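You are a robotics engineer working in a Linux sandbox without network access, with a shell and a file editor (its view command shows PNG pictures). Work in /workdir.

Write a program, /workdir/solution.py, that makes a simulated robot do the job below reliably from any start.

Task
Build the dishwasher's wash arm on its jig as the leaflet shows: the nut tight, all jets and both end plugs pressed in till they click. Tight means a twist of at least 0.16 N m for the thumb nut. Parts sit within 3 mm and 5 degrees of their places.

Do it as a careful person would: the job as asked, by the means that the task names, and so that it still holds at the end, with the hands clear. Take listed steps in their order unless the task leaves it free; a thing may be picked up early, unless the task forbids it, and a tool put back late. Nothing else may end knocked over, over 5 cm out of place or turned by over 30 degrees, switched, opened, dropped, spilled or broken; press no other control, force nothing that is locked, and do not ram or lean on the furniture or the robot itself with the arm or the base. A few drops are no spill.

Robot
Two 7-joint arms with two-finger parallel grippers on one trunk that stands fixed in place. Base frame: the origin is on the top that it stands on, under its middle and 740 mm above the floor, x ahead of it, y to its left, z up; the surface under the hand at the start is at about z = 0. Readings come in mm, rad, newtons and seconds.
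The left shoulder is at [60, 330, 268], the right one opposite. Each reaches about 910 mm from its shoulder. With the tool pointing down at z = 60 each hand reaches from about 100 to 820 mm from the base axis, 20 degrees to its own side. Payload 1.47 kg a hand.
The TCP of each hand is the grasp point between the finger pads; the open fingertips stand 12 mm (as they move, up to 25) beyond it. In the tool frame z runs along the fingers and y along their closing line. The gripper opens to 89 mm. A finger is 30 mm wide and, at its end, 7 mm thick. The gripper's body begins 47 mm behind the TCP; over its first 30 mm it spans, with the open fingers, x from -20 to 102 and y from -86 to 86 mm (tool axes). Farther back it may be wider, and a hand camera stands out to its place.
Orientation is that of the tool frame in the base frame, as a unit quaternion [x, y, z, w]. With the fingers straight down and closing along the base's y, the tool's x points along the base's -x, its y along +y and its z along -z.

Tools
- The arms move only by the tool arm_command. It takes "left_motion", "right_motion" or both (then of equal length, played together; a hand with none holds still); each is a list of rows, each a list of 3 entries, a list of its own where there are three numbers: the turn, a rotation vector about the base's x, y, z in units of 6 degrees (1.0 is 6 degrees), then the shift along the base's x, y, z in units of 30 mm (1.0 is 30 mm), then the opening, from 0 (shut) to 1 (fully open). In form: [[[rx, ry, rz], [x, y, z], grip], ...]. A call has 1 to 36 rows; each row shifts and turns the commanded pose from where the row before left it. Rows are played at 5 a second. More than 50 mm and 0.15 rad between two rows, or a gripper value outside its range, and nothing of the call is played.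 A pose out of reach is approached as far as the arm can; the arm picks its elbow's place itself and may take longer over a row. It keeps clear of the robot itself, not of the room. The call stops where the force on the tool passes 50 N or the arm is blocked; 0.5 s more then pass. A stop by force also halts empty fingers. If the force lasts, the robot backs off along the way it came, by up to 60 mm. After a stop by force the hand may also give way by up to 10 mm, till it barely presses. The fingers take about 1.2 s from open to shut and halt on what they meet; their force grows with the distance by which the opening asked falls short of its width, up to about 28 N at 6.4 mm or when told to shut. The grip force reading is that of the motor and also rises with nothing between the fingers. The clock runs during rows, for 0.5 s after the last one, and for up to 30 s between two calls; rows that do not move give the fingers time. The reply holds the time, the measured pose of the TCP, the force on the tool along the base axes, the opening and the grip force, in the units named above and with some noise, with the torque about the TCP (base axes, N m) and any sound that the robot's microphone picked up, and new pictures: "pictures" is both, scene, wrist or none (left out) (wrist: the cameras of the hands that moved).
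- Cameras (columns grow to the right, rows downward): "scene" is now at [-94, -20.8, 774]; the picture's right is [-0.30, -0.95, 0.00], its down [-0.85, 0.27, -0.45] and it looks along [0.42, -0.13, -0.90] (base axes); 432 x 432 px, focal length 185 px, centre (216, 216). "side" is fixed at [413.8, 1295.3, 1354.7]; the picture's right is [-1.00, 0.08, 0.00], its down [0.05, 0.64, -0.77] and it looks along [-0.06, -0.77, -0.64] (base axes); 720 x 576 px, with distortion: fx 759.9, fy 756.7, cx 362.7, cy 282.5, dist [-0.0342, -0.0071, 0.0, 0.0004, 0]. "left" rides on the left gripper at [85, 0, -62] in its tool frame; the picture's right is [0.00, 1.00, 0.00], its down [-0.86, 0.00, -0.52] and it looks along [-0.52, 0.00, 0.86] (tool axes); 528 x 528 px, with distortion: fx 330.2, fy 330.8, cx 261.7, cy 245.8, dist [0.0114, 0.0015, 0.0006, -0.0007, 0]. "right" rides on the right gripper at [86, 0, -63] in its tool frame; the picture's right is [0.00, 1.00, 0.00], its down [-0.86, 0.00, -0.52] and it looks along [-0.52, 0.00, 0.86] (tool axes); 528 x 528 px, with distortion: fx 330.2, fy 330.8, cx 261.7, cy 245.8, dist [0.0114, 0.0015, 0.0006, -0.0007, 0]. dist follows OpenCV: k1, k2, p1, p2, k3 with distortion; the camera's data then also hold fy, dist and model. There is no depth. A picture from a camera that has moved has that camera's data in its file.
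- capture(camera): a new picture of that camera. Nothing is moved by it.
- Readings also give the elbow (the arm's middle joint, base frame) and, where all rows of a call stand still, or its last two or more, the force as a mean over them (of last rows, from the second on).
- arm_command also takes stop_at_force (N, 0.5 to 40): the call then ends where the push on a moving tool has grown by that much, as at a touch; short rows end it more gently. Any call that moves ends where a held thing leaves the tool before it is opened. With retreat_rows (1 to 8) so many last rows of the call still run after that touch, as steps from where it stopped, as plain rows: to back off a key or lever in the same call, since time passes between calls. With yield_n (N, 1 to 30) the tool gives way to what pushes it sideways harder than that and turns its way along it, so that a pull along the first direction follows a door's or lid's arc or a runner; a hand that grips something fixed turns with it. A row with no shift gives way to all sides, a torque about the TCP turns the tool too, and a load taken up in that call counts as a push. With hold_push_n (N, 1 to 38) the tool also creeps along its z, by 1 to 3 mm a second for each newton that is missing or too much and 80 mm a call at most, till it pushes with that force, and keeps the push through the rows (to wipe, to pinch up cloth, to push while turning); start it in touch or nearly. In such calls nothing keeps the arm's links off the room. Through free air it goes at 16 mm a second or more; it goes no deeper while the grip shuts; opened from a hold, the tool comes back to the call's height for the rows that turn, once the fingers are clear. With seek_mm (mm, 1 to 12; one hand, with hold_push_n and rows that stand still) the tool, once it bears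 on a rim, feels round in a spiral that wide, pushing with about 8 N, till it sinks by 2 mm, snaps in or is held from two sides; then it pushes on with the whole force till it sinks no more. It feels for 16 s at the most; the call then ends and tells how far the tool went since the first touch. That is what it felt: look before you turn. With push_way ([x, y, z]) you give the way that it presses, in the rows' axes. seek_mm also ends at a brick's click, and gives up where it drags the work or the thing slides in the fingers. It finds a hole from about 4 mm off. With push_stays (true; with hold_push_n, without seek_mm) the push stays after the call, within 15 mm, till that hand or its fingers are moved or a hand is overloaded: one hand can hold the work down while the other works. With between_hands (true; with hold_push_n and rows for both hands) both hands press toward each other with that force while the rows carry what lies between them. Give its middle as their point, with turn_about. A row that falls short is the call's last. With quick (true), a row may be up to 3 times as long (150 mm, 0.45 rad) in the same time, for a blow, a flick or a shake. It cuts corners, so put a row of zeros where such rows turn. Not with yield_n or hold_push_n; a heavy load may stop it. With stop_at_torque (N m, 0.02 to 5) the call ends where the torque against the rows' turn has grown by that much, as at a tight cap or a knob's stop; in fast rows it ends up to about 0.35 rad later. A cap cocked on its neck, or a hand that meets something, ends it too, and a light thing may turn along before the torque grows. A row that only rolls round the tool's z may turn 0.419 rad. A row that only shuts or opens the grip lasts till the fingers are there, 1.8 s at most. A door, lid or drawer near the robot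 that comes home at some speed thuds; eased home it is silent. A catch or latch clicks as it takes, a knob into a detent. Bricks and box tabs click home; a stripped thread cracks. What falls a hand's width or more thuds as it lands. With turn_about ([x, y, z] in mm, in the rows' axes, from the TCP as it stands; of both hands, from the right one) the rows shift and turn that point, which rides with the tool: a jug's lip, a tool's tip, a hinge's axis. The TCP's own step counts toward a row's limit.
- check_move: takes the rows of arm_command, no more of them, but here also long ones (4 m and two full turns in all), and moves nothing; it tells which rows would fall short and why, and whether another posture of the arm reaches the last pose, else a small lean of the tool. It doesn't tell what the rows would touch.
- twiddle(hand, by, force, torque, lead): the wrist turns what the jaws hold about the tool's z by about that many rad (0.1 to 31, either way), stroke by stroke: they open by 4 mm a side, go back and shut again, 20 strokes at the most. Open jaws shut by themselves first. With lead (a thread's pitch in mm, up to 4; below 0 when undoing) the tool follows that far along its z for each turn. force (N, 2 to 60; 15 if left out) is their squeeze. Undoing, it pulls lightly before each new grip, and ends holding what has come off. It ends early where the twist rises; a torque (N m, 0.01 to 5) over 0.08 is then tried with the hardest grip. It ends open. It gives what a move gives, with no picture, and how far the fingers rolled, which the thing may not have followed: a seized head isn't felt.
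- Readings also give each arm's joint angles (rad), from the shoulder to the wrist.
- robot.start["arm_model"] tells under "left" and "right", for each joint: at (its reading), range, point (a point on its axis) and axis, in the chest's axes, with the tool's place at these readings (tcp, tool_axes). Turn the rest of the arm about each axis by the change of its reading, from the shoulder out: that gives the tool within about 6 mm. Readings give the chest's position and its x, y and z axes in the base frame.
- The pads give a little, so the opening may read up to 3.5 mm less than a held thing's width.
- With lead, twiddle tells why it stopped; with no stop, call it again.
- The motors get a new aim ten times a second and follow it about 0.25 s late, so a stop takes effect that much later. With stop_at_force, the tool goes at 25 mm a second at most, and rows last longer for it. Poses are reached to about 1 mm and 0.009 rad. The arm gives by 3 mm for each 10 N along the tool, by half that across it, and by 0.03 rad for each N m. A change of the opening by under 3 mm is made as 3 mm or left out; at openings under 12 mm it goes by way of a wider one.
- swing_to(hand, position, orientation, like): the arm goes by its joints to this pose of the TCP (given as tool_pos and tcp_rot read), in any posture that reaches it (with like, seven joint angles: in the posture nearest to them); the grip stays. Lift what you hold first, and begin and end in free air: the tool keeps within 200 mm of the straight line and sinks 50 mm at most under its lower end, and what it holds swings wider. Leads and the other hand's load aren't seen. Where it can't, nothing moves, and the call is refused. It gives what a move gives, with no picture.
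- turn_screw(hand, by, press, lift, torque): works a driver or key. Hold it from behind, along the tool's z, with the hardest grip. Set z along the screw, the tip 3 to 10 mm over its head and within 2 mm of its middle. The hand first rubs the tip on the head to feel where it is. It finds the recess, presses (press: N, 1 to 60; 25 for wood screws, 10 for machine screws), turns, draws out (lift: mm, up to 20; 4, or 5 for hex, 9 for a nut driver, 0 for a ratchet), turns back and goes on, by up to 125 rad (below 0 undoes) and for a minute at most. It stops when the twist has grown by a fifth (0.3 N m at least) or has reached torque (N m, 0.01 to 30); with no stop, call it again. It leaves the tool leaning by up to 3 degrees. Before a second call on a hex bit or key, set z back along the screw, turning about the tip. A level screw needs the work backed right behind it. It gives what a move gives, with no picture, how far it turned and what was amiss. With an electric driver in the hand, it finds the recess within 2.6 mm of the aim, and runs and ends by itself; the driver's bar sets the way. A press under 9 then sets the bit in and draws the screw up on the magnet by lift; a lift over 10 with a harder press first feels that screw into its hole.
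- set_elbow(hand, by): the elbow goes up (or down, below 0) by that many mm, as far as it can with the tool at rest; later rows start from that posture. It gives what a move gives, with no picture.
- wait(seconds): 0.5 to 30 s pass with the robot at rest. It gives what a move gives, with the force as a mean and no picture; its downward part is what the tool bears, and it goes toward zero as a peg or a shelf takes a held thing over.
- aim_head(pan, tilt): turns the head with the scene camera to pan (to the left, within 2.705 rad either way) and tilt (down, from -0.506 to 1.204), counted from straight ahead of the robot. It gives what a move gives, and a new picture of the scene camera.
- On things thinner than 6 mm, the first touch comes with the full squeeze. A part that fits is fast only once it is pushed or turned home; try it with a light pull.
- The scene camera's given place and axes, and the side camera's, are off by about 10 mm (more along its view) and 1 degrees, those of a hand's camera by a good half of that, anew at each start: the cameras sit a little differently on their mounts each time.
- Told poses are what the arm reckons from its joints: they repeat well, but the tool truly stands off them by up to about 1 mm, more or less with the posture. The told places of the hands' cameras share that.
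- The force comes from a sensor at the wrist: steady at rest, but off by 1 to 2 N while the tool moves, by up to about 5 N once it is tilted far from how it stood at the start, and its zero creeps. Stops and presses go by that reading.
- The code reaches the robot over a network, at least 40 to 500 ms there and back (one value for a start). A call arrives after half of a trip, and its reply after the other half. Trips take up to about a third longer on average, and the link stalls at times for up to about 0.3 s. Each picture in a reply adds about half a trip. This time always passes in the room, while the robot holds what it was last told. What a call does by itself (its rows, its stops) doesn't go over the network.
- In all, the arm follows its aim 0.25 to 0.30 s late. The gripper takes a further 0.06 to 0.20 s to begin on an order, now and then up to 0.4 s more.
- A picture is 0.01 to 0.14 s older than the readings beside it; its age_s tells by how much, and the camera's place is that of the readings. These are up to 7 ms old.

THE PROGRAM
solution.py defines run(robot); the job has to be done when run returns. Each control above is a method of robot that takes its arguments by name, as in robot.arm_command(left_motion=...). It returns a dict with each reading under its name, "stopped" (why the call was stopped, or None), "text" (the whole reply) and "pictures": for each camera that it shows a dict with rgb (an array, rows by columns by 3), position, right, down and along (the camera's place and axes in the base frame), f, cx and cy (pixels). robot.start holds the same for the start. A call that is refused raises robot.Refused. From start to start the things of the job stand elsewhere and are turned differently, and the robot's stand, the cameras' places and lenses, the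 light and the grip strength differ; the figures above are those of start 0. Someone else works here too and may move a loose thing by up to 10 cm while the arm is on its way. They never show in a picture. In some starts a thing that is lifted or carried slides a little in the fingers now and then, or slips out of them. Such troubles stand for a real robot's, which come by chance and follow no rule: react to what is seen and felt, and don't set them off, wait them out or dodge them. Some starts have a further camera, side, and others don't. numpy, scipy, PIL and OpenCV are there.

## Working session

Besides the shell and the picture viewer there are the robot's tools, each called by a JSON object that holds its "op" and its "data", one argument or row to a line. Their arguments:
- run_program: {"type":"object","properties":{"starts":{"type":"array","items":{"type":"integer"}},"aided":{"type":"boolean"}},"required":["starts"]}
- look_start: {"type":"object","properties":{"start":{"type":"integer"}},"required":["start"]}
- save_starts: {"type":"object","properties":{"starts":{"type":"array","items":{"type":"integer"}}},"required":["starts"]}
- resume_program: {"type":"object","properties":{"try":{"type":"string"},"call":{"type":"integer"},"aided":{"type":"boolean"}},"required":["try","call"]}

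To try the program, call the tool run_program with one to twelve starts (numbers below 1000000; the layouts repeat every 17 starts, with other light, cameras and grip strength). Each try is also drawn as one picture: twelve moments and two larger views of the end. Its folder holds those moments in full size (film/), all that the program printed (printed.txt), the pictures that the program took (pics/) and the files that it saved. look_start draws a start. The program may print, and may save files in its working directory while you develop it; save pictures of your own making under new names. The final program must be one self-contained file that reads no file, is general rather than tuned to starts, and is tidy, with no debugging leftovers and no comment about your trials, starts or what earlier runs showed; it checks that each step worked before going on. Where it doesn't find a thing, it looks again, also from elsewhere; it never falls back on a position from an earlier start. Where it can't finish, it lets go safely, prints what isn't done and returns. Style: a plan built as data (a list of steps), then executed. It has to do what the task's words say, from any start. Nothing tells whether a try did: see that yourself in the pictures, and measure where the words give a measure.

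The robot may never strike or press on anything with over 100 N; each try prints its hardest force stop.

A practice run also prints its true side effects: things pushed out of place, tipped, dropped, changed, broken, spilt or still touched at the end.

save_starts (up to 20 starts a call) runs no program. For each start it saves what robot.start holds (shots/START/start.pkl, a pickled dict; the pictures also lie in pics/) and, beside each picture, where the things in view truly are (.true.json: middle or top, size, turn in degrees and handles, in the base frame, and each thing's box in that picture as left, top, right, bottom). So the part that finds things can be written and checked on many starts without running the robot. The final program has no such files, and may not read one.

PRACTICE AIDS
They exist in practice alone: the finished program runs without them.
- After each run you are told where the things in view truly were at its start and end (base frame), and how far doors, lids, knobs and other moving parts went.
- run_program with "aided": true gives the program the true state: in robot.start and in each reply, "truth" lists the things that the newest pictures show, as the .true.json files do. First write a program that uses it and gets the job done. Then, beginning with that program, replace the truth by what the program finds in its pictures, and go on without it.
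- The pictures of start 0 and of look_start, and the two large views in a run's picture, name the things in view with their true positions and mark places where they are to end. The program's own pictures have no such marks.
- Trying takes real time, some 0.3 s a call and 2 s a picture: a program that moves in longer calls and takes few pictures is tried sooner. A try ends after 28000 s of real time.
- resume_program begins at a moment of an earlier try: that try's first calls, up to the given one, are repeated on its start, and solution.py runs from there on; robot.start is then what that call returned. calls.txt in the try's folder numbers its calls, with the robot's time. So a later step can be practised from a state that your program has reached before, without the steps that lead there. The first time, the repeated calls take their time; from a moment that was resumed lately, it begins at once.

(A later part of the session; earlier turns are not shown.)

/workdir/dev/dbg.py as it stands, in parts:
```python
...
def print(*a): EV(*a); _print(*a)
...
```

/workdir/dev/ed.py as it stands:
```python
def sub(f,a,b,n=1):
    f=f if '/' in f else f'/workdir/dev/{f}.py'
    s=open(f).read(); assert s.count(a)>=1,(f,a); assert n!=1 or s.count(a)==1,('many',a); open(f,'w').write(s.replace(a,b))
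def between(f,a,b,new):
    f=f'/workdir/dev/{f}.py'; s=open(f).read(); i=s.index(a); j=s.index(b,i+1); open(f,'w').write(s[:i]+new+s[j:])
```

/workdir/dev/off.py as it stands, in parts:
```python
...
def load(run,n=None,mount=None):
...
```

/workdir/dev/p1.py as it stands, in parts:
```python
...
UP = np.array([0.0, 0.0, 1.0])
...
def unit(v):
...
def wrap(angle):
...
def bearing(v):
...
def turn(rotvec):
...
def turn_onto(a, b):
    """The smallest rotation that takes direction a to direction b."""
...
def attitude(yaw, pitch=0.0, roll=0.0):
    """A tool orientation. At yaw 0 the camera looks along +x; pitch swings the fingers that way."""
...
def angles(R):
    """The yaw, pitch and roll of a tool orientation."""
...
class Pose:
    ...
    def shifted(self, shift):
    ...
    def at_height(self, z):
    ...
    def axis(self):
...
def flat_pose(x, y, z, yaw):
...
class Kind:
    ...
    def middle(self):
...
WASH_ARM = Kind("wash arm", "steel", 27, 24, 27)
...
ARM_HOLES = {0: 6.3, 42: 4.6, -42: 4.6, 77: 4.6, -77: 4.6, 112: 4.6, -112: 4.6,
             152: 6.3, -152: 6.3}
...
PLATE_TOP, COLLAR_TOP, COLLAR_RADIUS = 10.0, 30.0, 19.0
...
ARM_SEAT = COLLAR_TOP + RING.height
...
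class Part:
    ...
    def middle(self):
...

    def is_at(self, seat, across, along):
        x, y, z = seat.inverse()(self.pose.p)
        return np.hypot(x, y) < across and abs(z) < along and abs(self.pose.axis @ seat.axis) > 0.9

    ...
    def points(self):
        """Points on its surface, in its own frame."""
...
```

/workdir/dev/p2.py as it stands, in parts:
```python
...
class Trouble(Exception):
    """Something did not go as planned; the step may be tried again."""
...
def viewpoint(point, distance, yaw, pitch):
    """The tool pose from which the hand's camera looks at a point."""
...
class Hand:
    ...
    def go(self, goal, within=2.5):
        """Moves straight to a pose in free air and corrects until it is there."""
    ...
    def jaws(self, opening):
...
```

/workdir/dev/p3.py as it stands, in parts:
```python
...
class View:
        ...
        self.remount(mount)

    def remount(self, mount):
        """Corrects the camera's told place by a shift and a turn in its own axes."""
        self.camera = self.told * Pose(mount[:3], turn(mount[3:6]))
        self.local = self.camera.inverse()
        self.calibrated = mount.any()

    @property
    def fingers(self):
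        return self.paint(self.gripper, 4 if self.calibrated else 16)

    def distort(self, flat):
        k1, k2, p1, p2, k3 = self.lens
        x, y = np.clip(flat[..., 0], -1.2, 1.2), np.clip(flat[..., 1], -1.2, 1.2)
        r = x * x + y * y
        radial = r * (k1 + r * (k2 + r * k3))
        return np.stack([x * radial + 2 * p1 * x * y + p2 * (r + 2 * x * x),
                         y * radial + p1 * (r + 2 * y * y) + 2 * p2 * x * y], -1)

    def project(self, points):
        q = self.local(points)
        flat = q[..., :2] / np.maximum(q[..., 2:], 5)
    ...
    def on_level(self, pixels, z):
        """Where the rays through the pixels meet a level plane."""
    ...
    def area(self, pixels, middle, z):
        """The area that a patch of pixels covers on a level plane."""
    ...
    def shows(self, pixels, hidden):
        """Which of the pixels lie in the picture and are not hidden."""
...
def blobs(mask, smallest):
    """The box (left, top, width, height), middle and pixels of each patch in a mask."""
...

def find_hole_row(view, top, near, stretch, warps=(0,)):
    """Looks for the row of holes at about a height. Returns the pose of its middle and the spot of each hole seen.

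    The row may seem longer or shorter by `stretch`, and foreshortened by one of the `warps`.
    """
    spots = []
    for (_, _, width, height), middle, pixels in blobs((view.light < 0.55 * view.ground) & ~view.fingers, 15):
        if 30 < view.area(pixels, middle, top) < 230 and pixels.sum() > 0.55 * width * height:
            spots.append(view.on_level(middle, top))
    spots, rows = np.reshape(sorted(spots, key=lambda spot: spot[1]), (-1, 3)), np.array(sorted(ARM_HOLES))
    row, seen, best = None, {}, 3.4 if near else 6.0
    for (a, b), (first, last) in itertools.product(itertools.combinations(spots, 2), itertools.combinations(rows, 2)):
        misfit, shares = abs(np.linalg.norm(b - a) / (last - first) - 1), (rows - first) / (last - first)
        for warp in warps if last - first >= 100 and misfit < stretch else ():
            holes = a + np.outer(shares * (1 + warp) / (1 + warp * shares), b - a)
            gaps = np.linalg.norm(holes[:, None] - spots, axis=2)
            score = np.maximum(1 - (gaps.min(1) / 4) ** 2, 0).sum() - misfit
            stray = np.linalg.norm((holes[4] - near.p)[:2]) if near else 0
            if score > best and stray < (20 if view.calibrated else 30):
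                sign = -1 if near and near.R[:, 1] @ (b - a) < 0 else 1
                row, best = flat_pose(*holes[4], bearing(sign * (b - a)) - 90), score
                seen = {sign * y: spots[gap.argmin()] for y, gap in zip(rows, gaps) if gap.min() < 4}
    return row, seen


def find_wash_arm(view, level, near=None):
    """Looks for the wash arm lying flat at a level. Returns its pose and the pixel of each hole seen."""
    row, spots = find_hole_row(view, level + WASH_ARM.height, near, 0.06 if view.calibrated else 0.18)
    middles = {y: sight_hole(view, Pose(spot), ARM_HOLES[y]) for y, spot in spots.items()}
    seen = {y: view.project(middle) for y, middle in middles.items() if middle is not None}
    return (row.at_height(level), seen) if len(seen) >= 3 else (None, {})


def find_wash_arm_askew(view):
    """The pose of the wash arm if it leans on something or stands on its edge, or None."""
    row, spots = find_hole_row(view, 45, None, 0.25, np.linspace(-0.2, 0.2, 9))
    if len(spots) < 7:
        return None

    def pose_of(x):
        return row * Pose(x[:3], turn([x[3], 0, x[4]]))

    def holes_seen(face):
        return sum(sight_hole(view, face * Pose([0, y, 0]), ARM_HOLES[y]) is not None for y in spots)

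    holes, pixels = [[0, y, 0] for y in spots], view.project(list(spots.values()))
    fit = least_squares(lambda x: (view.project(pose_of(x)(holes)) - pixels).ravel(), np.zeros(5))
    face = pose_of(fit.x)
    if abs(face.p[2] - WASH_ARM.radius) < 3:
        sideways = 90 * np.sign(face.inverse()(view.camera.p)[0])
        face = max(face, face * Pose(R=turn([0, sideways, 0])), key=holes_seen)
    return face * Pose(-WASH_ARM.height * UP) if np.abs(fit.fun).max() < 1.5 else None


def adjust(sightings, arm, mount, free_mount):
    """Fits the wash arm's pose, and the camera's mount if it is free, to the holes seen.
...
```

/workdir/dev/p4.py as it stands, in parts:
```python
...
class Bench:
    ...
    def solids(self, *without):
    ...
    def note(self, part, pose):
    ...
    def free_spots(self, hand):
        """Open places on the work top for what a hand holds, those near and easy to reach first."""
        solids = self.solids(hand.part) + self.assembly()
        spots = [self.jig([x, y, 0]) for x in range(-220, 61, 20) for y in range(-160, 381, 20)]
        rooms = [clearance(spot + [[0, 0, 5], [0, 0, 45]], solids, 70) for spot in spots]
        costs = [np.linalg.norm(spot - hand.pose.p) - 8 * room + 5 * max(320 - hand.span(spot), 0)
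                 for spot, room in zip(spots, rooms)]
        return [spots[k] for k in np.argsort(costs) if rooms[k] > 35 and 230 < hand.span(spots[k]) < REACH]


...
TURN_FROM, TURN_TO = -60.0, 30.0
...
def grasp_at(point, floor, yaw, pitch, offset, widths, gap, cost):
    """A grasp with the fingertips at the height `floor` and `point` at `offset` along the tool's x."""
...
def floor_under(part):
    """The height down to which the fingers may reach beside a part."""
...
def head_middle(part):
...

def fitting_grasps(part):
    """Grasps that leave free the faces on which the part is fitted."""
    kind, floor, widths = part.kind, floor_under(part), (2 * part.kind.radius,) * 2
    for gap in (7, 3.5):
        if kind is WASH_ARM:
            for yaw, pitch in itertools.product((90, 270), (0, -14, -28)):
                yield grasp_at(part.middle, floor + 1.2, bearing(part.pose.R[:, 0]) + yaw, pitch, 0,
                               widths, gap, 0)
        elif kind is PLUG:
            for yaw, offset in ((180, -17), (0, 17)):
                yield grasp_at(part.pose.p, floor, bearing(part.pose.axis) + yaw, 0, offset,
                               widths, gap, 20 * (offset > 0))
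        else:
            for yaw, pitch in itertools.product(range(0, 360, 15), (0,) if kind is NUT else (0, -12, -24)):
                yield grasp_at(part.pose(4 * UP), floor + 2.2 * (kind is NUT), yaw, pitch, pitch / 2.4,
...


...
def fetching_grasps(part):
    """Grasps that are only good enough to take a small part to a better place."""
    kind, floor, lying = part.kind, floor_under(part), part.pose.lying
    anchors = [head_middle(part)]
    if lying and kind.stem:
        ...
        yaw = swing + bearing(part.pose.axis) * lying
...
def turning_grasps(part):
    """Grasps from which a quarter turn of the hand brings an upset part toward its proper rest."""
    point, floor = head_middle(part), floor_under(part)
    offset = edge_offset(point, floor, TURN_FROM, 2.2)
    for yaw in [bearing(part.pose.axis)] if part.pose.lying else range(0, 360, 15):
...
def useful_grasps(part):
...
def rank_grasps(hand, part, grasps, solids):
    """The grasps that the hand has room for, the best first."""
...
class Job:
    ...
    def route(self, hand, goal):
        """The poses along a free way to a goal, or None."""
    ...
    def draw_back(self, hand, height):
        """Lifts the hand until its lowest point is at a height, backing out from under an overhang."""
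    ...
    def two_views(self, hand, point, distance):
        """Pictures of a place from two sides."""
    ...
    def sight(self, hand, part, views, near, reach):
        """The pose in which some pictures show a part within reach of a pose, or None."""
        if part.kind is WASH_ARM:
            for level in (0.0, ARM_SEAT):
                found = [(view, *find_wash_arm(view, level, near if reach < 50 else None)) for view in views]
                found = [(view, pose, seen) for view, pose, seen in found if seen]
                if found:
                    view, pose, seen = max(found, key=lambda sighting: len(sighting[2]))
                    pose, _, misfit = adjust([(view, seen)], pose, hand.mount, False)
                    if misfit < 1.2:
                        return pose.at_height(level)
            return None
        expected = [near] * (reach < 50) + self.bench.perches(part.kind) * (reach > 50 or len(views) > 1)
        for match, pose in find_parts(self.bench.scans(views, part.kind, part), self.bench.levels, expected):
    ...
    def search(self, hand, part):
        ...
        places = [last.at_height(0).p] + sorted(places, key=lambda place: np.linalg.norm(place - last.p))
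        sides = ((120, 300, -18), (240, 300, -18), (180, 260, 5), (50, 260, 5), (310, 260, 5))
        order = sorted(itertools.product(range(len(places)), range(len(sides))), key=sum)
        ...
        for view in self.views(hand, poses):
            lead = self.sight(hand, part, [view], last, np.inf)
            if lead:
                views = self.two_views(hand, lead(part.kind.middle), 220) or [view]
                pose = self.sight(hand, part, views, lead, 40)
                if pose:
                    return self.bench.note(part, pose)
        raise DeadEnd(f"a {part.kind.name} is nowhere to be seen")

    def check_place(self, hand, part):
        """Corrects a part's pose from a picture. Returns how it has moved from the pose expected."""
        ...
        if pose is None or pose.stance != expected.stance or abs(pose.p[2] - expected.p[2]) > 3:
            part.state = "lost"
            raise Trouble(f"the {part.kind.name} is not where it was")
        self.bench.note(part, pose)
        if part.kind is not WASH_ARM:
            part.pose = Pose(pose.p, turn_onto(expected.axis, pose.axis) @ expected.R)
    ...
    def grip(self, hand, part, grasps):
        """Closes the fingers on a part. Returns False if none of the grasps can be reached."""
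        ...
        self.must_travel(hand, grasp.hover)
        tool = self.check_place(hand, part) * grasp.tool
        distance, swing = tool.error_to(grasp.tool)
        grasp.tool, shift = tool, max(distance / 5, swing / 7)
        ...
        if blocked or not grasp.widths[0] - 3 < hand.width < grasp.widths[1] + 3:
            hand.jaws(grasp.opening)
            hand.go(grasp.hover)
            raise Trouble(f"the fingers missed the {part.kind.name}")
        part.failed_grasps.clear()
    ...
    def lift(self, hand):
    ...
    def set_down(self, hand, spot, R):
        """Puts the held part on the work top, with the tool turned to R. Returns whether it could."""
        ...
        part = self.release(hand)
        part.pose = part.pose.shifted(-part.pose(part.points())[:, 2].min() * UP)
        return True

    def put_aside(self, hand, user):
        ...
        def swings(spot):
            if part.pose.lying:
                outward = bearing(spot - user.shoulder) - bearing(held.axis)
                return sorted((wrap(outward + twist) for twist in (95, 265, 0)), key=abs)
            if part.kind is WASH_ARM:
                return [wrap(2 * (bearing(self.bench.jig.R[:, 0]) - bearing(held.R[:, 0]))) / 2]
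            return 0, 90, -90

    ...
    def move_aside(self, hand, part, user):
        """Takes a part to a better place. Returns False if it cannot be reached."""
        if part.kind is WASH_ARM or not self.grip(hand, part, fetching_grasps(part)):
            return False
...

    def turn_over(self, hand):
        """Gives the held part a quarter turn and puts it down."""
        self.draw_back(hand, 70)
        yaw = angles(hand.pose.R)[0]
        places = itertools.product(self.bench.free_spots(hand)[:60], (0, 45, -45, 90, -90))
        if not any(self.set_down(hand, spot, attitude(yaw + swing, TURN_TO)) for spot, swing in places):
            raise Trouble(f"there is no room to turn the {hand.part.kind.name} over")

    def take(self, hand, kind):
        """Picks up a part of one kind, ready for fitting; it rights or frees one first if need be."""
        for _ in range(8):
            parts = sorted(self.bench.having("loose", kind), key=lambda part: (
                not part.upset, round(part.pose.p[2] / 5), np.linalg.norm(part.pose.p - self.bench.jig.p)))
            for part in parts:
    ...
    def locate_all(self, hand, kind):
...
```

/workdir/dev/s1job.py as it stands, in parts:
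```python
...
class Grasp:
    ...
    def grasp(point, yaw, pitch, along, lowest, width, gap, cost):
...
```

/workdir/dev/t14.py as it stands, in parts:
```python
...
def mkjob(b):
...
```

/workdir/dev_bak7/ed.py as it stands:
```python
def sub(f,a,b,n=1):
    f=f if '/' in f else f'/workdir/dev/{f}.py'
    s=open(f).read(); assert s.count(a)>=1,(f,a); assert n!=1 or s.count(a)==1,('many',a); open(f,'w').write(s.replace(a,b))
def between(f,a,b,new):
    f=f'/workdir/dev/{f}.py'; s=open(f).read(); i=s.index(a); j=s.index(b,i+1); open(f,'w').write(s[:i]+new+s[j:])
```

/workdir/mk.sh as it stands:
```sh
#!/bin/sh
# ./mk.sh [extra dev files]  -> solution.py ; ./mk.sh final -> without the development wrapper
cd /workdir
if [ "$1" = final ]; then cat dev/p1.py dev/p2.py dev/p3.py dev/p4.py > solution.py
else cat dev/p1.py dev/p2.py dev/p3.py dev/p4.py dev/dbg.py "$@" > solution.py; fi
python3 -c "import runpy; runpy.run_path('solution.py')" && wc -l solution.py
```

```bash
cd /workdir && cat > /tmp/e2.py <<'E'
exec(open('/workdir/dev/ed.py').read())
sub('p1','''    def is_at(self, seat''','''    @property
    def askew(self):
        """Whether it is the wash arm, lying flat neither on the work top nor on the jig."""
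        height = min(abs(self.pose.p[2] - level) for level in (0, ARM_SEAT))
        return self.kind is WASH_ARM and (height > 2 or self.pose.axis[2] < 0.9995)

    def is_at(self, seat''')
sub('p4','''def fitting_grasps(part):''','''def wash_arm_grasps(part, gaps, rises):
    widths = (WASH_ARM.height if part.upset else 2 * WASH_ARM.radius,) * 2
    for gap, rise, yaw, pitch in itertools.product(gaps, rises, (0, 180), (0, -14, -28, -38)):
        yield grasp_at(part.middle, part.middle[2] - 9 + rise, bearing(part.pose.R[:, 1]) + yaw, pitch, 0,
                       widths, gap, 3 * rise)


def fitting_grasps(part):''')
sub('p4','''        if kind is WASH_ARM:
            for yaw, pitch in itertools.product((90, 270), (0, -14, -28)):
                yield grasp_at(part.middle, floor + 1.2, bearing(part.pose.R[:, 0]) + yaw, pitch, 0,
                               widths, gap, 0)
''','''        if kind is WASH_ARM:
            yield from () if part.askew else wash_arm_grasps(part, [gap], [0])
''')
sub('p4','''    """Grasps that are only good enough to take a small part to a better place."""
    kind, floor, lying = part.kind, floor_under(part), part.pose.lying
''','''    """Grasps that are only good enough to take a part to a better place."""
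    kind, floor, lying = part.kind, floor_under(part), part.pose.lying
    if kind is WASH_ARM:
        yield from wash_arm_grasps(part, (11, 7, 3.5), (0, 4, PLATE_TOP - 1))
        return
''')
sub('p4','''    point, floor = head_middle(part), floor_under(part)
    offset''','''    if part.kind is WASH_ARM:
        yield from wash_arm_grasps(part, [11], [0])
        return
    point, floor = head_middle(part), floor_under(part)
    offset''')
sub('p4','''        spots = [self.jig([x, y, 0]) for x in range(-220, 61, 20)''','''        if hand.part.kind is WASH_ARM:
            return [self.jig([x, y, 0]) for y in (0, 50, -40, 120, 200) for x in (-115, -140, -170, -100)]
        spots = [self.jig([x, y, 0]) for x in range(-220, 61, 20)''')
sub('p4','''        if part.kind is WASH_ARM:
            spots = [self.bench.jig([x, 0, 0]) for x in (-110, -90, -140)]
''','')
between('p4','''        if part.kind is WASH_ARM:
            for level in (0.0, ARM_SEAT):''','        expected = [near]','''        if part.kind is WASH_ARM:
            for level in (0.0, ARM_SEAT):
                pose, seen = find_wash_arm(views[0], level, near if reach < 50 else None)
                if seen:
                    pose, _, misfit = adjust([(views[0], seen)], pose, hand.mount, False)
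                    if misfit < 1.2:
                        return pose.at_height(level)
            return find_wash_arm_askew(views[0])
''')
sub('p4','''            lead = self.sight(hand, part, [view], last, np.inf)
            if lead:
                views = self.two_views(hand, lead(part.kind.middle), 220) or [view]
                pose = self.sight(hand, part, views, lead, 40)
                if pose:
                    return self.bench.note(part, pose)
''','''            pose = self.sight(hand, part, [view], last, np.inf)
            if pose and part.kind is not WASH_ARM:
                pose = self.sight(hand, part, self.two_views(hand, pose(part.kind.middle), 220) or [view], pose, 40)
            if pose:
                return self.bench.note(part, pose)
''')
sub('p4','''        tool = self.check_place(hand, part) * grasp.tool
''','''        tool = grasp.tool if part.askew else self.check_place(hand, part) * grasp.tool
''')
sub('p4','''            hand.jaws(grasp.opening)
            hand.go(grasp.hover)
''','''            part.state = "lost"
            hand.jaws(grasp.opening)
            hand.go(grasp.hover)
''')
sub('p4','''        part.pose = part.pose.shifted(-part.pose(part.points())[:, 2].min() * UP)
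        return True''','''        part.pose = part.pose.shifted(-part.pose(part.points())[:, 2].min() * UP)
        part.state = "lost" if part.askew else "loose"
        return True''')
sub('p4','''            if part.pose.lying:
                outward = bearing(spot - user.shoulder) - bearing(held.axis)
                return sorted((wrap(outward + twist) for twist in (95, 265, 0)), key=abs)
            if part.kind is WASH_ARM:
                return [wrap(2 * (bearing(self.bench.jig.R[:, 0]) - bearing(held.R[:, 0]))) / 2]
''','''            if part.kind is WASH_ARM:
                return [wrap(2 * (bearing(self.bench.jig.R[:, 1]) - bearing(held.R[:, 1]))) / 2]
            if part.pose.lying:
                outward = bearing(spot - user.shoulder) - bearing(held.axis)
                return sorted((wrap(outward + twist) for twist in (95, 265, 0)), key=abs)
''')
sub('p4','if part.kind is WASH_ARM or not self.grip(hand, part, fetching_grasps(part)):','if not self.grip(hand, part, fetching_grasps(part)):')
between('p4','    def turn_over(','    def take(','''    def turn_over(self, hand):
        """Gives the held part a quarter turn and puts it down. The wash arm is tipped and falls the rest."""
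        self.lift(hand)
        self.draw_back(hand, 70)
        R, face = attitude(angles(hand.pose.R)[0], TURN_TO), hand.pose.R @ hand.hold.axis
        if hand.part.kind is WASH_ARM:
            R = turn_onto(face, unit(face + 1.2 * UP)) @ hand.pose.R
        places = itertools.product(self.bench.free_spots(hand)[:60], (0, 45, -45, 90, -90, 180))
        if not any(self.set_down(hand, spot, turn(swing * UP) @ R) for spot, swing in places):
            raise Trouble(f"there is no room to turn the {hand.part.kind.name} over")

''')
sub('p4','''        for _ in range(8):
            parts = sorted(''','''        for _ in range(8):
            self.locate_all(hand, kind)
            parts = sorted(''')
E
python3 /tmp/e2.py; cat dev/t14.py | head -30; cat > dev/t20.py <<'E'
exec(open('/workdir/dev/off.py').read())
import glob
for r,lo in (('022_start53',100),('022_start58',97),('022_start57',90),('022_start59',90)):
    for f in [f for f in sorted(glob.glob(f'/workdir/runs/{r}/v*.pkl')) if int(f[-7:-4])>=lo][:14 if r[-1] in '38' else 3]:
        v=load(f); t0=time.time(); p=find_wash_arm_askew(v); t=time.time()-t0
        T=[t for t in v.truth if t['name']=='wash arm']
        flat=find_wash_arm(v,0.0)
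        print(r,f[-7:-4],round(t,2),len(flat[1]),None if p is None else (p(WASH_ARM.middle),p.axis,p.R[:,1]),T and T[0]['centre'])
E
python3 dev/t20.py | sed 's/array//g'
```

```text
exec(open('/workdir/dev/off.py').read())
class R:
    class Refused(Exception): pass
    def check_move(s,**k): return {'text':'ok'}
def mkjob(b):
    rd={}
    for side in SHOULDERS:
        P=PARKED[side]; rd[side+'_tool_pos']=P.p; rd[side+'_tcp_rot']=Rotation.from_matrix(P.R).as_quat(); rd[side+'_gripper_width']=88
    job=object.__new__(Job); job.bench=b; job.hands={s:Hand(R(),s,rd) for s in SHOULDERS}
    for s,h in job.hands.items(): rd[s+'_joint angles']=np.radians(h.posture(PARKED[s])[0])*([-1,1,-1,1,-1,1,-1] if s=='left' else 1)
    return job
if __name__=='__main__' and len(sys.argv)>1 and 't14' in sys.argv[0]:
  for run in sys.argv[1:]:
    fs=sorted(glob.glob(f'/workdir/runs/{run}/v*.pkl')); v=load(fs[-1]); b=v.bench; job=mkjob(b)
    part=b.having('lost')[0]
    pose=job.sight(None,part,[load(fs[-2]),v],part.pose,40); b.note(part,pose)
    print(fs[-1],'jig',b.jig.p,'leaflet',b.leaflet[1].local.inverse().p,bearing(b.leaflet[1].local.inverse().R[:,0]),part.kind.name,part.middle,pose.axis)
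    for h in job.hands.values():
        gs=list(fetching_grasps(part)); S=b.solids(part); rows=[]
        for g in gs:
            pts=g.tool(gripper_points(g.opening)); d=[s.distance(pts).min() for s in S]
            rows.append((min(d),int(np.argmin(d)),awkwardness(h,g.tool),angles(g.tool.R).round(),g.opening))
        rows.sort(key=lambda r:-r[0])
        print(h.side,'ranked',len(list(rank_grasps(h,part,gs,S))),'free',sum(r[0]>1 for r in rows))
        for r in rows[:6]: print('   %.1f'%r[0],*r[1:])
022_start53 100 0.1 8 (([ 277.89, -245.42,   21.49]), ([-0.  , -0.05,  1.  ]), ([0.04, 1.  , 0.05])) [278.0, -246.0, 22.0]
022_start53 104 0.14 9 (([ 277.82, -245.15,   21.56]), ([-0.  , -0.05,  1.  ]), ([0.04, 1.  , 0.05])) [278.0, -246.0, 22.0]
022_start53 107 0.1 8 (([ 277.83, -245.13,   21.44]), ([-0.  , -0.05,  1.  ]), ([0.04, 1.  , 0.05])) [278.0, -246.0, 22.0]
022_start53 110 0.11 0 (([ 278.01, -245.19,   21.66]), ([-0.  , -0.05,  1.  ]), ([0.04, 1.  , 0.05])) [278.0, -246.0, 22.0]
022_start53 114 0.05 7 (([ 277.93, -245.45,   21.47]), ([-0.  , -0.05,  1.  ]), ([0.04, 1.  , 0.05])) [278.0, -246.0, 22.0]
022_start53 119 0.15 8 (([ 277.69, -245.6 ,   21.51]), ([-0.  , -0.05,  1.  ]), ([0.04, 1.  , 0.05])) [278.0, -246.0, 22.0]
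022_start53 124 0.06 7 (([ 277.83, -245.25,   21.02]), ([-0.  , -0.05,  1.  ]), ([0.04, 1.  , 0.05])) [278.0, -246.0, 22.0]
022_start53 128 0.07 8 (([ 277.8 , -245.07,   21.38]), ([-0.  , -0.05,  1.  ]), ([0.04, 1.  , 0.05])) [278.0, -246.0, 22.0]
022_start53 132 0.03 0 None [278.0, -246.0, 22.0]
022_start53 135 0.1 0 None [278.0, -246.0, 22.0]
022_start53 139 0.04 0 None [278.0, -246.0, 22.0]
022_start53 144 0.06 0 None [278.0, -246.0, 22.0]
022_start53 148 0.08 0 None [278.0, -246.0, 22.0]
022_start53 151 0.03 0 None [278.0, -246.0, 22.0]
022_start58 097 0.01 0 None [267.0, -260.0, 27.0]
022_start58 101 0.02 0 None [267.0, -260.0, 27.0]
022_start58 116 0.01 0 None [267.0, -260.0, 27.0]
022_start58 126 0.03 0 None [267.0, -260.0, 27.0]
022_start58 130 0.01 0 None [267.0, -260.0, 27.0]
022_start58 134 0.02 0 None [267.0, -260.0, 27.0]
022_start58 138 0.03 0 None [267.0, -260.0, 27.0]
022_start58 141 0.01 0 None [267.0, -260.0, 27.0]
022_start58 144 0.01 0 None [267.0, -260.0, 27.0]
022_start58 147 0.01 0 None [267.0, -260.0, 27.0]
022_start58 150 0.01 0 None [267.0, -260.0, 27.0]
022_start58 153 0.01 0 None [267.0, -260.0, 27.0]
022_start58 157 0.07 0 None [267.0, -260.0, 27.0]
022_start58 160 0.01 0 None [267.0, -260.0, 27.0]
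022_start57 092 0.05 0 None [284.0, -246.0, 12.0]
022_start57 097 0.05 7 (([ 284.91, -245.48,   11.46]), ([0., 0., 1.]), ([ 0.07,  1.  , -0.  ])) [284.0, -246.0, 12.0]
022_start57 111 0.08 9 (([ 292.21, -247.01,   11.02]), ([0., 0., 1.]), ([ 0.09,  1.  , -0.  ])) [291.0, -247.0, 12.0]
022_start59 094 0.08 9 (([ 307.45, -250.03,    6.38]), ([0.  , 0.01, 1.  ]), ([ 0.09,  1.  , -0.01])) [309.0, -250.0, 12.0]
022_start59 100 0.08 8 (([ 305.62, -251.29,    6.31]), ([0.  , 0.01, 1.  ]), ([ 0.08,  1.  , -0.01])) [309.0, -250.0, 12.0]
022_start59 105 0.13 9 (([ 307.93, -253.98,    6.64]), ([-0.  , -0.01,  1.  ]), ([0.08, 1.  , 0.01])) [309.0, -250.0, 12.0]
```

```bash
cd /workdir && grep -h "^adjust" runs/022_start59/log.txt | head -3; cat > dev/t21.py <<'E'
exec(open('/workdir/dev/off.py').read())
import glob
for r in sorted(glob.glob('/workdir/runs/022*'))+sorted(glob.glob('/workdir/runs/021*')):
    out=[]
    for f in sorted(glob.glob(r+'/v*.pkl'))[:60]:
        v=load(f)
        T=[t for t in v.truth or [] if t['name']=='wash arm']
        if not v.mount.any() or not T or T[0]['tilt']: continue
        p=find_wash_arm_askew(v)
        if p: out.append(f"{v.side[0]}{v.camera.p[2]:.0f}:{p(WASH_ARM.middle)[2]-T[0]['centre'][2]:.1f}")
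        if len(out)>7: break
    print(r[-11:],v.focal,*out)
E
python3 dev/t21.py
cat > dev/t22.py <<'E'
exec(open('/workdir/dev/off.py').read())
import glob
for f in [f for f in sorted(glob.glob(f'/workdir/runs/022_start58/v*.pkl')) if int(f[-7:-4])>=97]:
    v=load(f); d=v.camera.p-[267,-260,27]
    H=flat_pose(267,-260,27,1)([[-12,y,0] for y in sorted(ARM_HOLES)])
    n=v.shows(v.project(H),v.fingers).sum()
    if d[0]<-40 and n>=6:
        B=[(v.area(px,m,45),px.sum()/(b[2]*b[3]),px.sum()) for b,m,px in blobs((v.light<0.55*v.ground)&~v.fingers,5) if np.linalg.norm(v.project(H)-m,axis=1).min()<6]
        print(f[-7:-4],d.round(),n,[(round(a),round(b,2),int(c)) for a,b,c in B])
E
python3 dev/t22.py
```

```text
adjust [4, 9, 8, 9, 7, 9, 7] [ 231.9 -283.1   -0.3] -12.87 [ 8.01  0.23  5.27  0.19 -0.23  0.09] 0.19
adjust [7] [ 231.7 -282.9   -0. ] -12.9 [ 8.01  0.23  5.27  0.19 -0.23  0.09] 0.07
adjust [9] [ 308.6 -250.4   -0. ] -4.38 [ 8.01  0.23  5.27  0.19 -0.23  0.09] 0.13
022_start44 [330.2 330.8] l206:-0.3 l225:-0.4 l238:-0.8 l301:-0.5 l290:-0.6 l291:-0.5 l237:-1.2 l302:-0.2
022_start53 [330.2 330.8] l201:-0.1 l296:-0.2 l218:-0.3 l216:-0.2 l202:0.0
022_start54 [330.2 330.8] l197:0.0 l216:-0.1
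022_start57 [330.2 330.8] l179:-0.5 l294:-1.0 l215:-0.7 l214:-0.5 l293:-0.6 l216:-0.3 l215:-0.2 l294:-0.9
022_start58 [330.2 330.8] l179:0.0
022_start59 [330.2 330.8] l194:-0.1 l288:-0.2 l210:-0.7 l288:-0.0 l210:-0.1 l289:-0.3 l210:-0.4 l210:-0.2
022_start60 [330.2 330.8] l291:0.2 l177:-0.2 l291:-0.2 l212:-0.3 l213:-0.4 l177:-0.2
022_start61 [330.2 330.8] l202:-0.4 l221:-0.4 r281:0.0
021_start44 [330.2 330.8] l205:-0.3 l301:-0.2 l301:-0.6
021_start47 [330.2 330.8] l181:-0.0
021_start51 [330.2 330.8] l172:-0.3 l237:-0.4
021_start52 [330.2 330.8] l178:0.0 l231:0.1
021_start53 [330.2 330.8] l202:0.4 l222:0.4 l234:0.4
021_start54 [330.2 330.8] l196:-0.1 l218:-0.3
021_start55 [330.2 330.8] l166:-0.2 l183:0.3
021_start56 [330.2 330.8] l179:-0.6 l197:-0.1
116 [-110. -122.  265.] 8 [(42, np.float64(0.5), 72), (26, np.float64(0.58), 42), (20, np.float64(0.54), 30), (30, np.float64(0.52), 42), (53, np.float64(0.53), 70), (32, np.float64(0.56), 40), (30, np.float64(0.5), 36), (21, np.float64(0.57), 24)]
141 [-104.   82.  265.] 7 [(13, np.float64(0.25), 32), (5, np.float64(0.62), 10), (4, np.float64(0.67), 8), (34, np.float64(0.38), 69), (23, np.float64(0.48), 43), (42, np.float64(0.55), 72), (41, np.float64(0.54), 65), (55, np.float64(0.49), 82)]
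```

```bash
cd /workdir && python3 - <<'E'
exec(open('/workdir/dev/off.py').read())
for n in (94,100,105):
    v=load('022_start59',n); print(n,v.mount,v.side,v.camera.p)
E
grep -n "capture\|^adjust\|^!!" runs/022_start59/log.txt | sed -n 14,30p | cut -c1-140
```

```text
94 [0. 0. 0. 0. 0. 0.] right [ 358.5 -244.5  284.8]
100 [0. 0. 0. 0. 0. 0.] right [ 441.6 -231.1  249.2]
105 [0. 0. 0. 0. 0. 0.] right [ 398.3 -108.2  238.8]
60:adjust [7] [ 231.7 -282.9   -0. ] -12.9 [ 8.01  0.23  5.27  0.19 -0.23  0.09] 0.07
71:!! INJECTED drop of wash arm at [ 303.5 -246.4  125. ]
72:!! wash arm: the wash arm slipped out
76:#75 capture camera=left
77:adjust [9] [ 308.6 -250.4   -0. ] -4.38 [ 8.01  0.23  5.27  0.19 -0.23  0.09] 0.13
80:#78 capture camera=left
82:#81 capture camera=left
83:adjust [8] [ 308.8 -250.4   -0. ] -4.36 [ 8.01  0.23  5.27  0.19 -0.23  0.09] 0.11
95:#94 capture camera=right
100:#100 capture camera=right
104:#105 capture camera=right
111:#113 capture camera=right
114:#117 capture camera=right
115:adjust [9, 8, 9, 7, 9] [ 308.6 -250.9    0.2] -4.21 [ 0.33 -3.09 -6.12 -0.57 -0.25 -0.72] 0.13
117:!! wash arm: the wash arm is out of reach
125:#128 capture camera=left
126:adjust [9] [ 308.6 -250.3   -0. ] -4.36 [ 8.01  0.23  5.27  0.19 -0.23  0.09] 0.06
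```

```bash
cd /workdir && cat > /tmp/e3.py <<'E'
exec(open('/workdir/dev/ed.py').read())
between('p3','def find_hole_row(','    spots, rows = np.reshape','''def find_hole_row(view, top, near=None, askew=False):
    """Looks for the row of holes at about a height. Returns the pose of its middle and the spot of each hole seen."""
    least_area, least_fill, stretch, warps = 30, 0.55, 0.06 if view.calibrated else 0.18, [0]
    if askew:
        least_area, least_fill, stretch, warps = 15, 0.35, 0.25, np.linspace(-0.2, 0.2, 9)
    spots = []
    for (_, _, width, height), middle, pixels in blobs((view.light < 0.55 * view.ground) & ~view.fingers, 15):
        if least_area < view.area(pixels, middle, top) < 230 and pixels.sum() > least_fill * width * height:
            spots.append(view.on_level(middle, top))
''')
sub('p3','near, 0.06 if view.calibrated else 0.18)','near)')
sub('p3','find_hole_row(view, 45, None, 0.25, np.linspace(-0.2, 0.2, 9))','find_hole_row(view, 40, askew=True)')
sub('p4','sides = ((120, 300, -18), (240, 300, -18), (180, 260, 5), (50, 260, 5), (310, 260, 5))','sides = ((120, 300, -18), (240, 300, -18), (180, 260, 5), (50, 260, 5), (310, 260, 5),\n                 (120, 300, 10), (240, 300, 10))')
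E
python3 /tmp/e3.py; python3 dev/t20.py | sed 's/array//g' | grep "start58\|start53" | grep -v None
cat > dev/t23.py <<'E'
exec(open('/workdir/dev/t14.py').read())
for r,n in (('022_start53',100),('022_start58',116),('022_start57',111),('022_start59',81)):
    v=load(r,n); b=v.bench; job=mkjob(b); h=job.hands['left']; h.mount=v.mount
    pose=job.sight(h,b.arm,[v],b.arm.pose,np.inf); b.note(b.arm,pose); a=b.arm
    print(r,a.middle,pose.axis,'askew',a.askew,'upset',a.upset,'jig',b.jig.p)
    for name,gs in (('useful',useful_grasps(a)),('fetch',fetching_grasps(a))):
        G=list(rank_grasps(h,a,gs,b.solids(a))); print('  ',name,len(G),[(angles(g.tool.R).round()[:2],g.opening,g.tool.p[2].round()) for g in G[:3]])
    P=[viewpoint(a.pose.at_height(0).p,d,bearing(a.pose.p-h.shoulder)+t,p) for t,d,p in ((120, 300, -18), (240, 300, -18), (180, 260, 5), (50, 260, 5), (310, 260, 5),(120, 300, 10), (240, 300, 10))]
    print('  views',[bool(job.route(h,p)) for p in P])
E
python3 dev/t23.py | sed 's/array//g; s/np.float64//g'
```

```text
022_start53 100 0.15 8 (([ 277.89, -245.42,   21.49]), ([-0.  , -0.05,  1.  ]), ([0.04, 1.  , 0.05])) [278.0, -246.0, 22.0]
022_start53 104 0.31 9 (([ 277.82, -245.15,   21.56]), ([-0.  , -0.05,  1.  ]), ([0.04, 1.  , 0.05])) [278.0, -246.0, 22.0]
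022_start53 107 0.14 8 (([ 277.83, -245.13,   21.44]), ([-0.  , -0.05,  1.  ]), ([0.04, 1.  , 0.05])) [278.0, -246.0, 22.0]
022_start53 110 0.14 0 (([ 278.01, -245.19,   21.66]), ([-0.  , -0.05,  1.  ]), ([0.04, 1.  , 0.05])) [278.0, -246.0, 22.0]
022_start53 114 0.09 7 (([ 277.93, -245.45,   21.47]), ([-0.  , -0.05,  1.  ]), ([0.04, 1.  , 0.05])) [278.0, -246.0, 22.0]
022_start53 119 0.23 8 (([ 277.69, -245.6 ,   21.51]), ([-0.  , -0.05,  1.  ]), ([0.04, 1.  , 0.05])) [278.0, -246.0, 22.0]
022_start53 124 0.07 7 (([ 277.83, -245.25,   21.02]), ([-0.  , -0.05,  1.  ]), ([0.04, 1.  , 0.05])) [278.0, -246.0, 22.0]
022_start53 128 0.12 8 (([ 277.8 , -245.07,   21.38]), ([-0.  , -0.05,  1.  ]), ([0.04, 1.  , 0.05])) [278.0, -246.0, 22.0]
022_start58 116 0.24 0 (([ 267.39, -259.84,   27.52]), ([-1.  , -0.02, -0.  ]), ([-0.02,  1.  ,  0.  ])) [267.0, -260.0, 27.0]
022_start53 [ 277.89 -245.42   21.49] [-0.   -0.05  1.  ] askew True upset False jig [ 380.18 -249.38    0.  ]
   useful 0 []
   fetch 54 [(([88., -0.]), 76, (35.0)), (([88., -0.]), 76, (39.0)), (([88., -0.]), 68, (35.0))]
  views [True, True, True, True, True, True, True]
022_start58 [ 267.39 -259.84   27.52] [-1.   -0.02 -0.  ] askew True upset True jig [ 379.7  -250.06    0.  ]
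   useful 6 [(([91., -0.]), 46, (44.0)), (([ 91., -14.]), 46, (47.0)), (([-89.,  -0.]), 46, (44.0))]
   fetch 54 [(([91., -0.]), 46, (44.0)), (([91., -0.]), 46, (48.0)), (([91., -0.]), 38, (44.0))]
  views [True, True, True, True, True, True, True]
022_start57 [ 292.11 -247.05   12.  ] [0. 0. 1.] askew False upset False jig [ 380.46 -249.83    0.  ]
   useful 6 [(([ 85., -38.]), 68, (30.0)), (([-95., -28.]), 68, (29.0)), (([ 85., -38.]), 61.0, (30.0))]
   fetch 34 [(([ 85., -38.]), 68, (30.0)), (([-95., -28.]), 68, (29.0)), (([-95., -28.]), 76, (29.0))]
  views [True, True, True, True, True, True, True]
022_start59 [ 308.98 -250.49   12.  ] [0. 0. 1.] askew False upset False jig [ 379.47 -249.97    0.  ]
   useful 0 []
   fetch 16 [(([ 86., -38.]), 76, (39.0)), (([ 86., -28.]), 76, (33.0)), (([ 86., -28.]), 76, (38.0))]
  views [True, True, True, True, True, True, True]
```

```bash
cd /workdir && cat > dev/short.py <<'E'

_pf=Job.perform
Job.perform=lambda job,step: step.side=='left' and _pf(job,step)
E
./mk.sh dev/inj.py dev/short.py
```

```text
1957 solution.py
```

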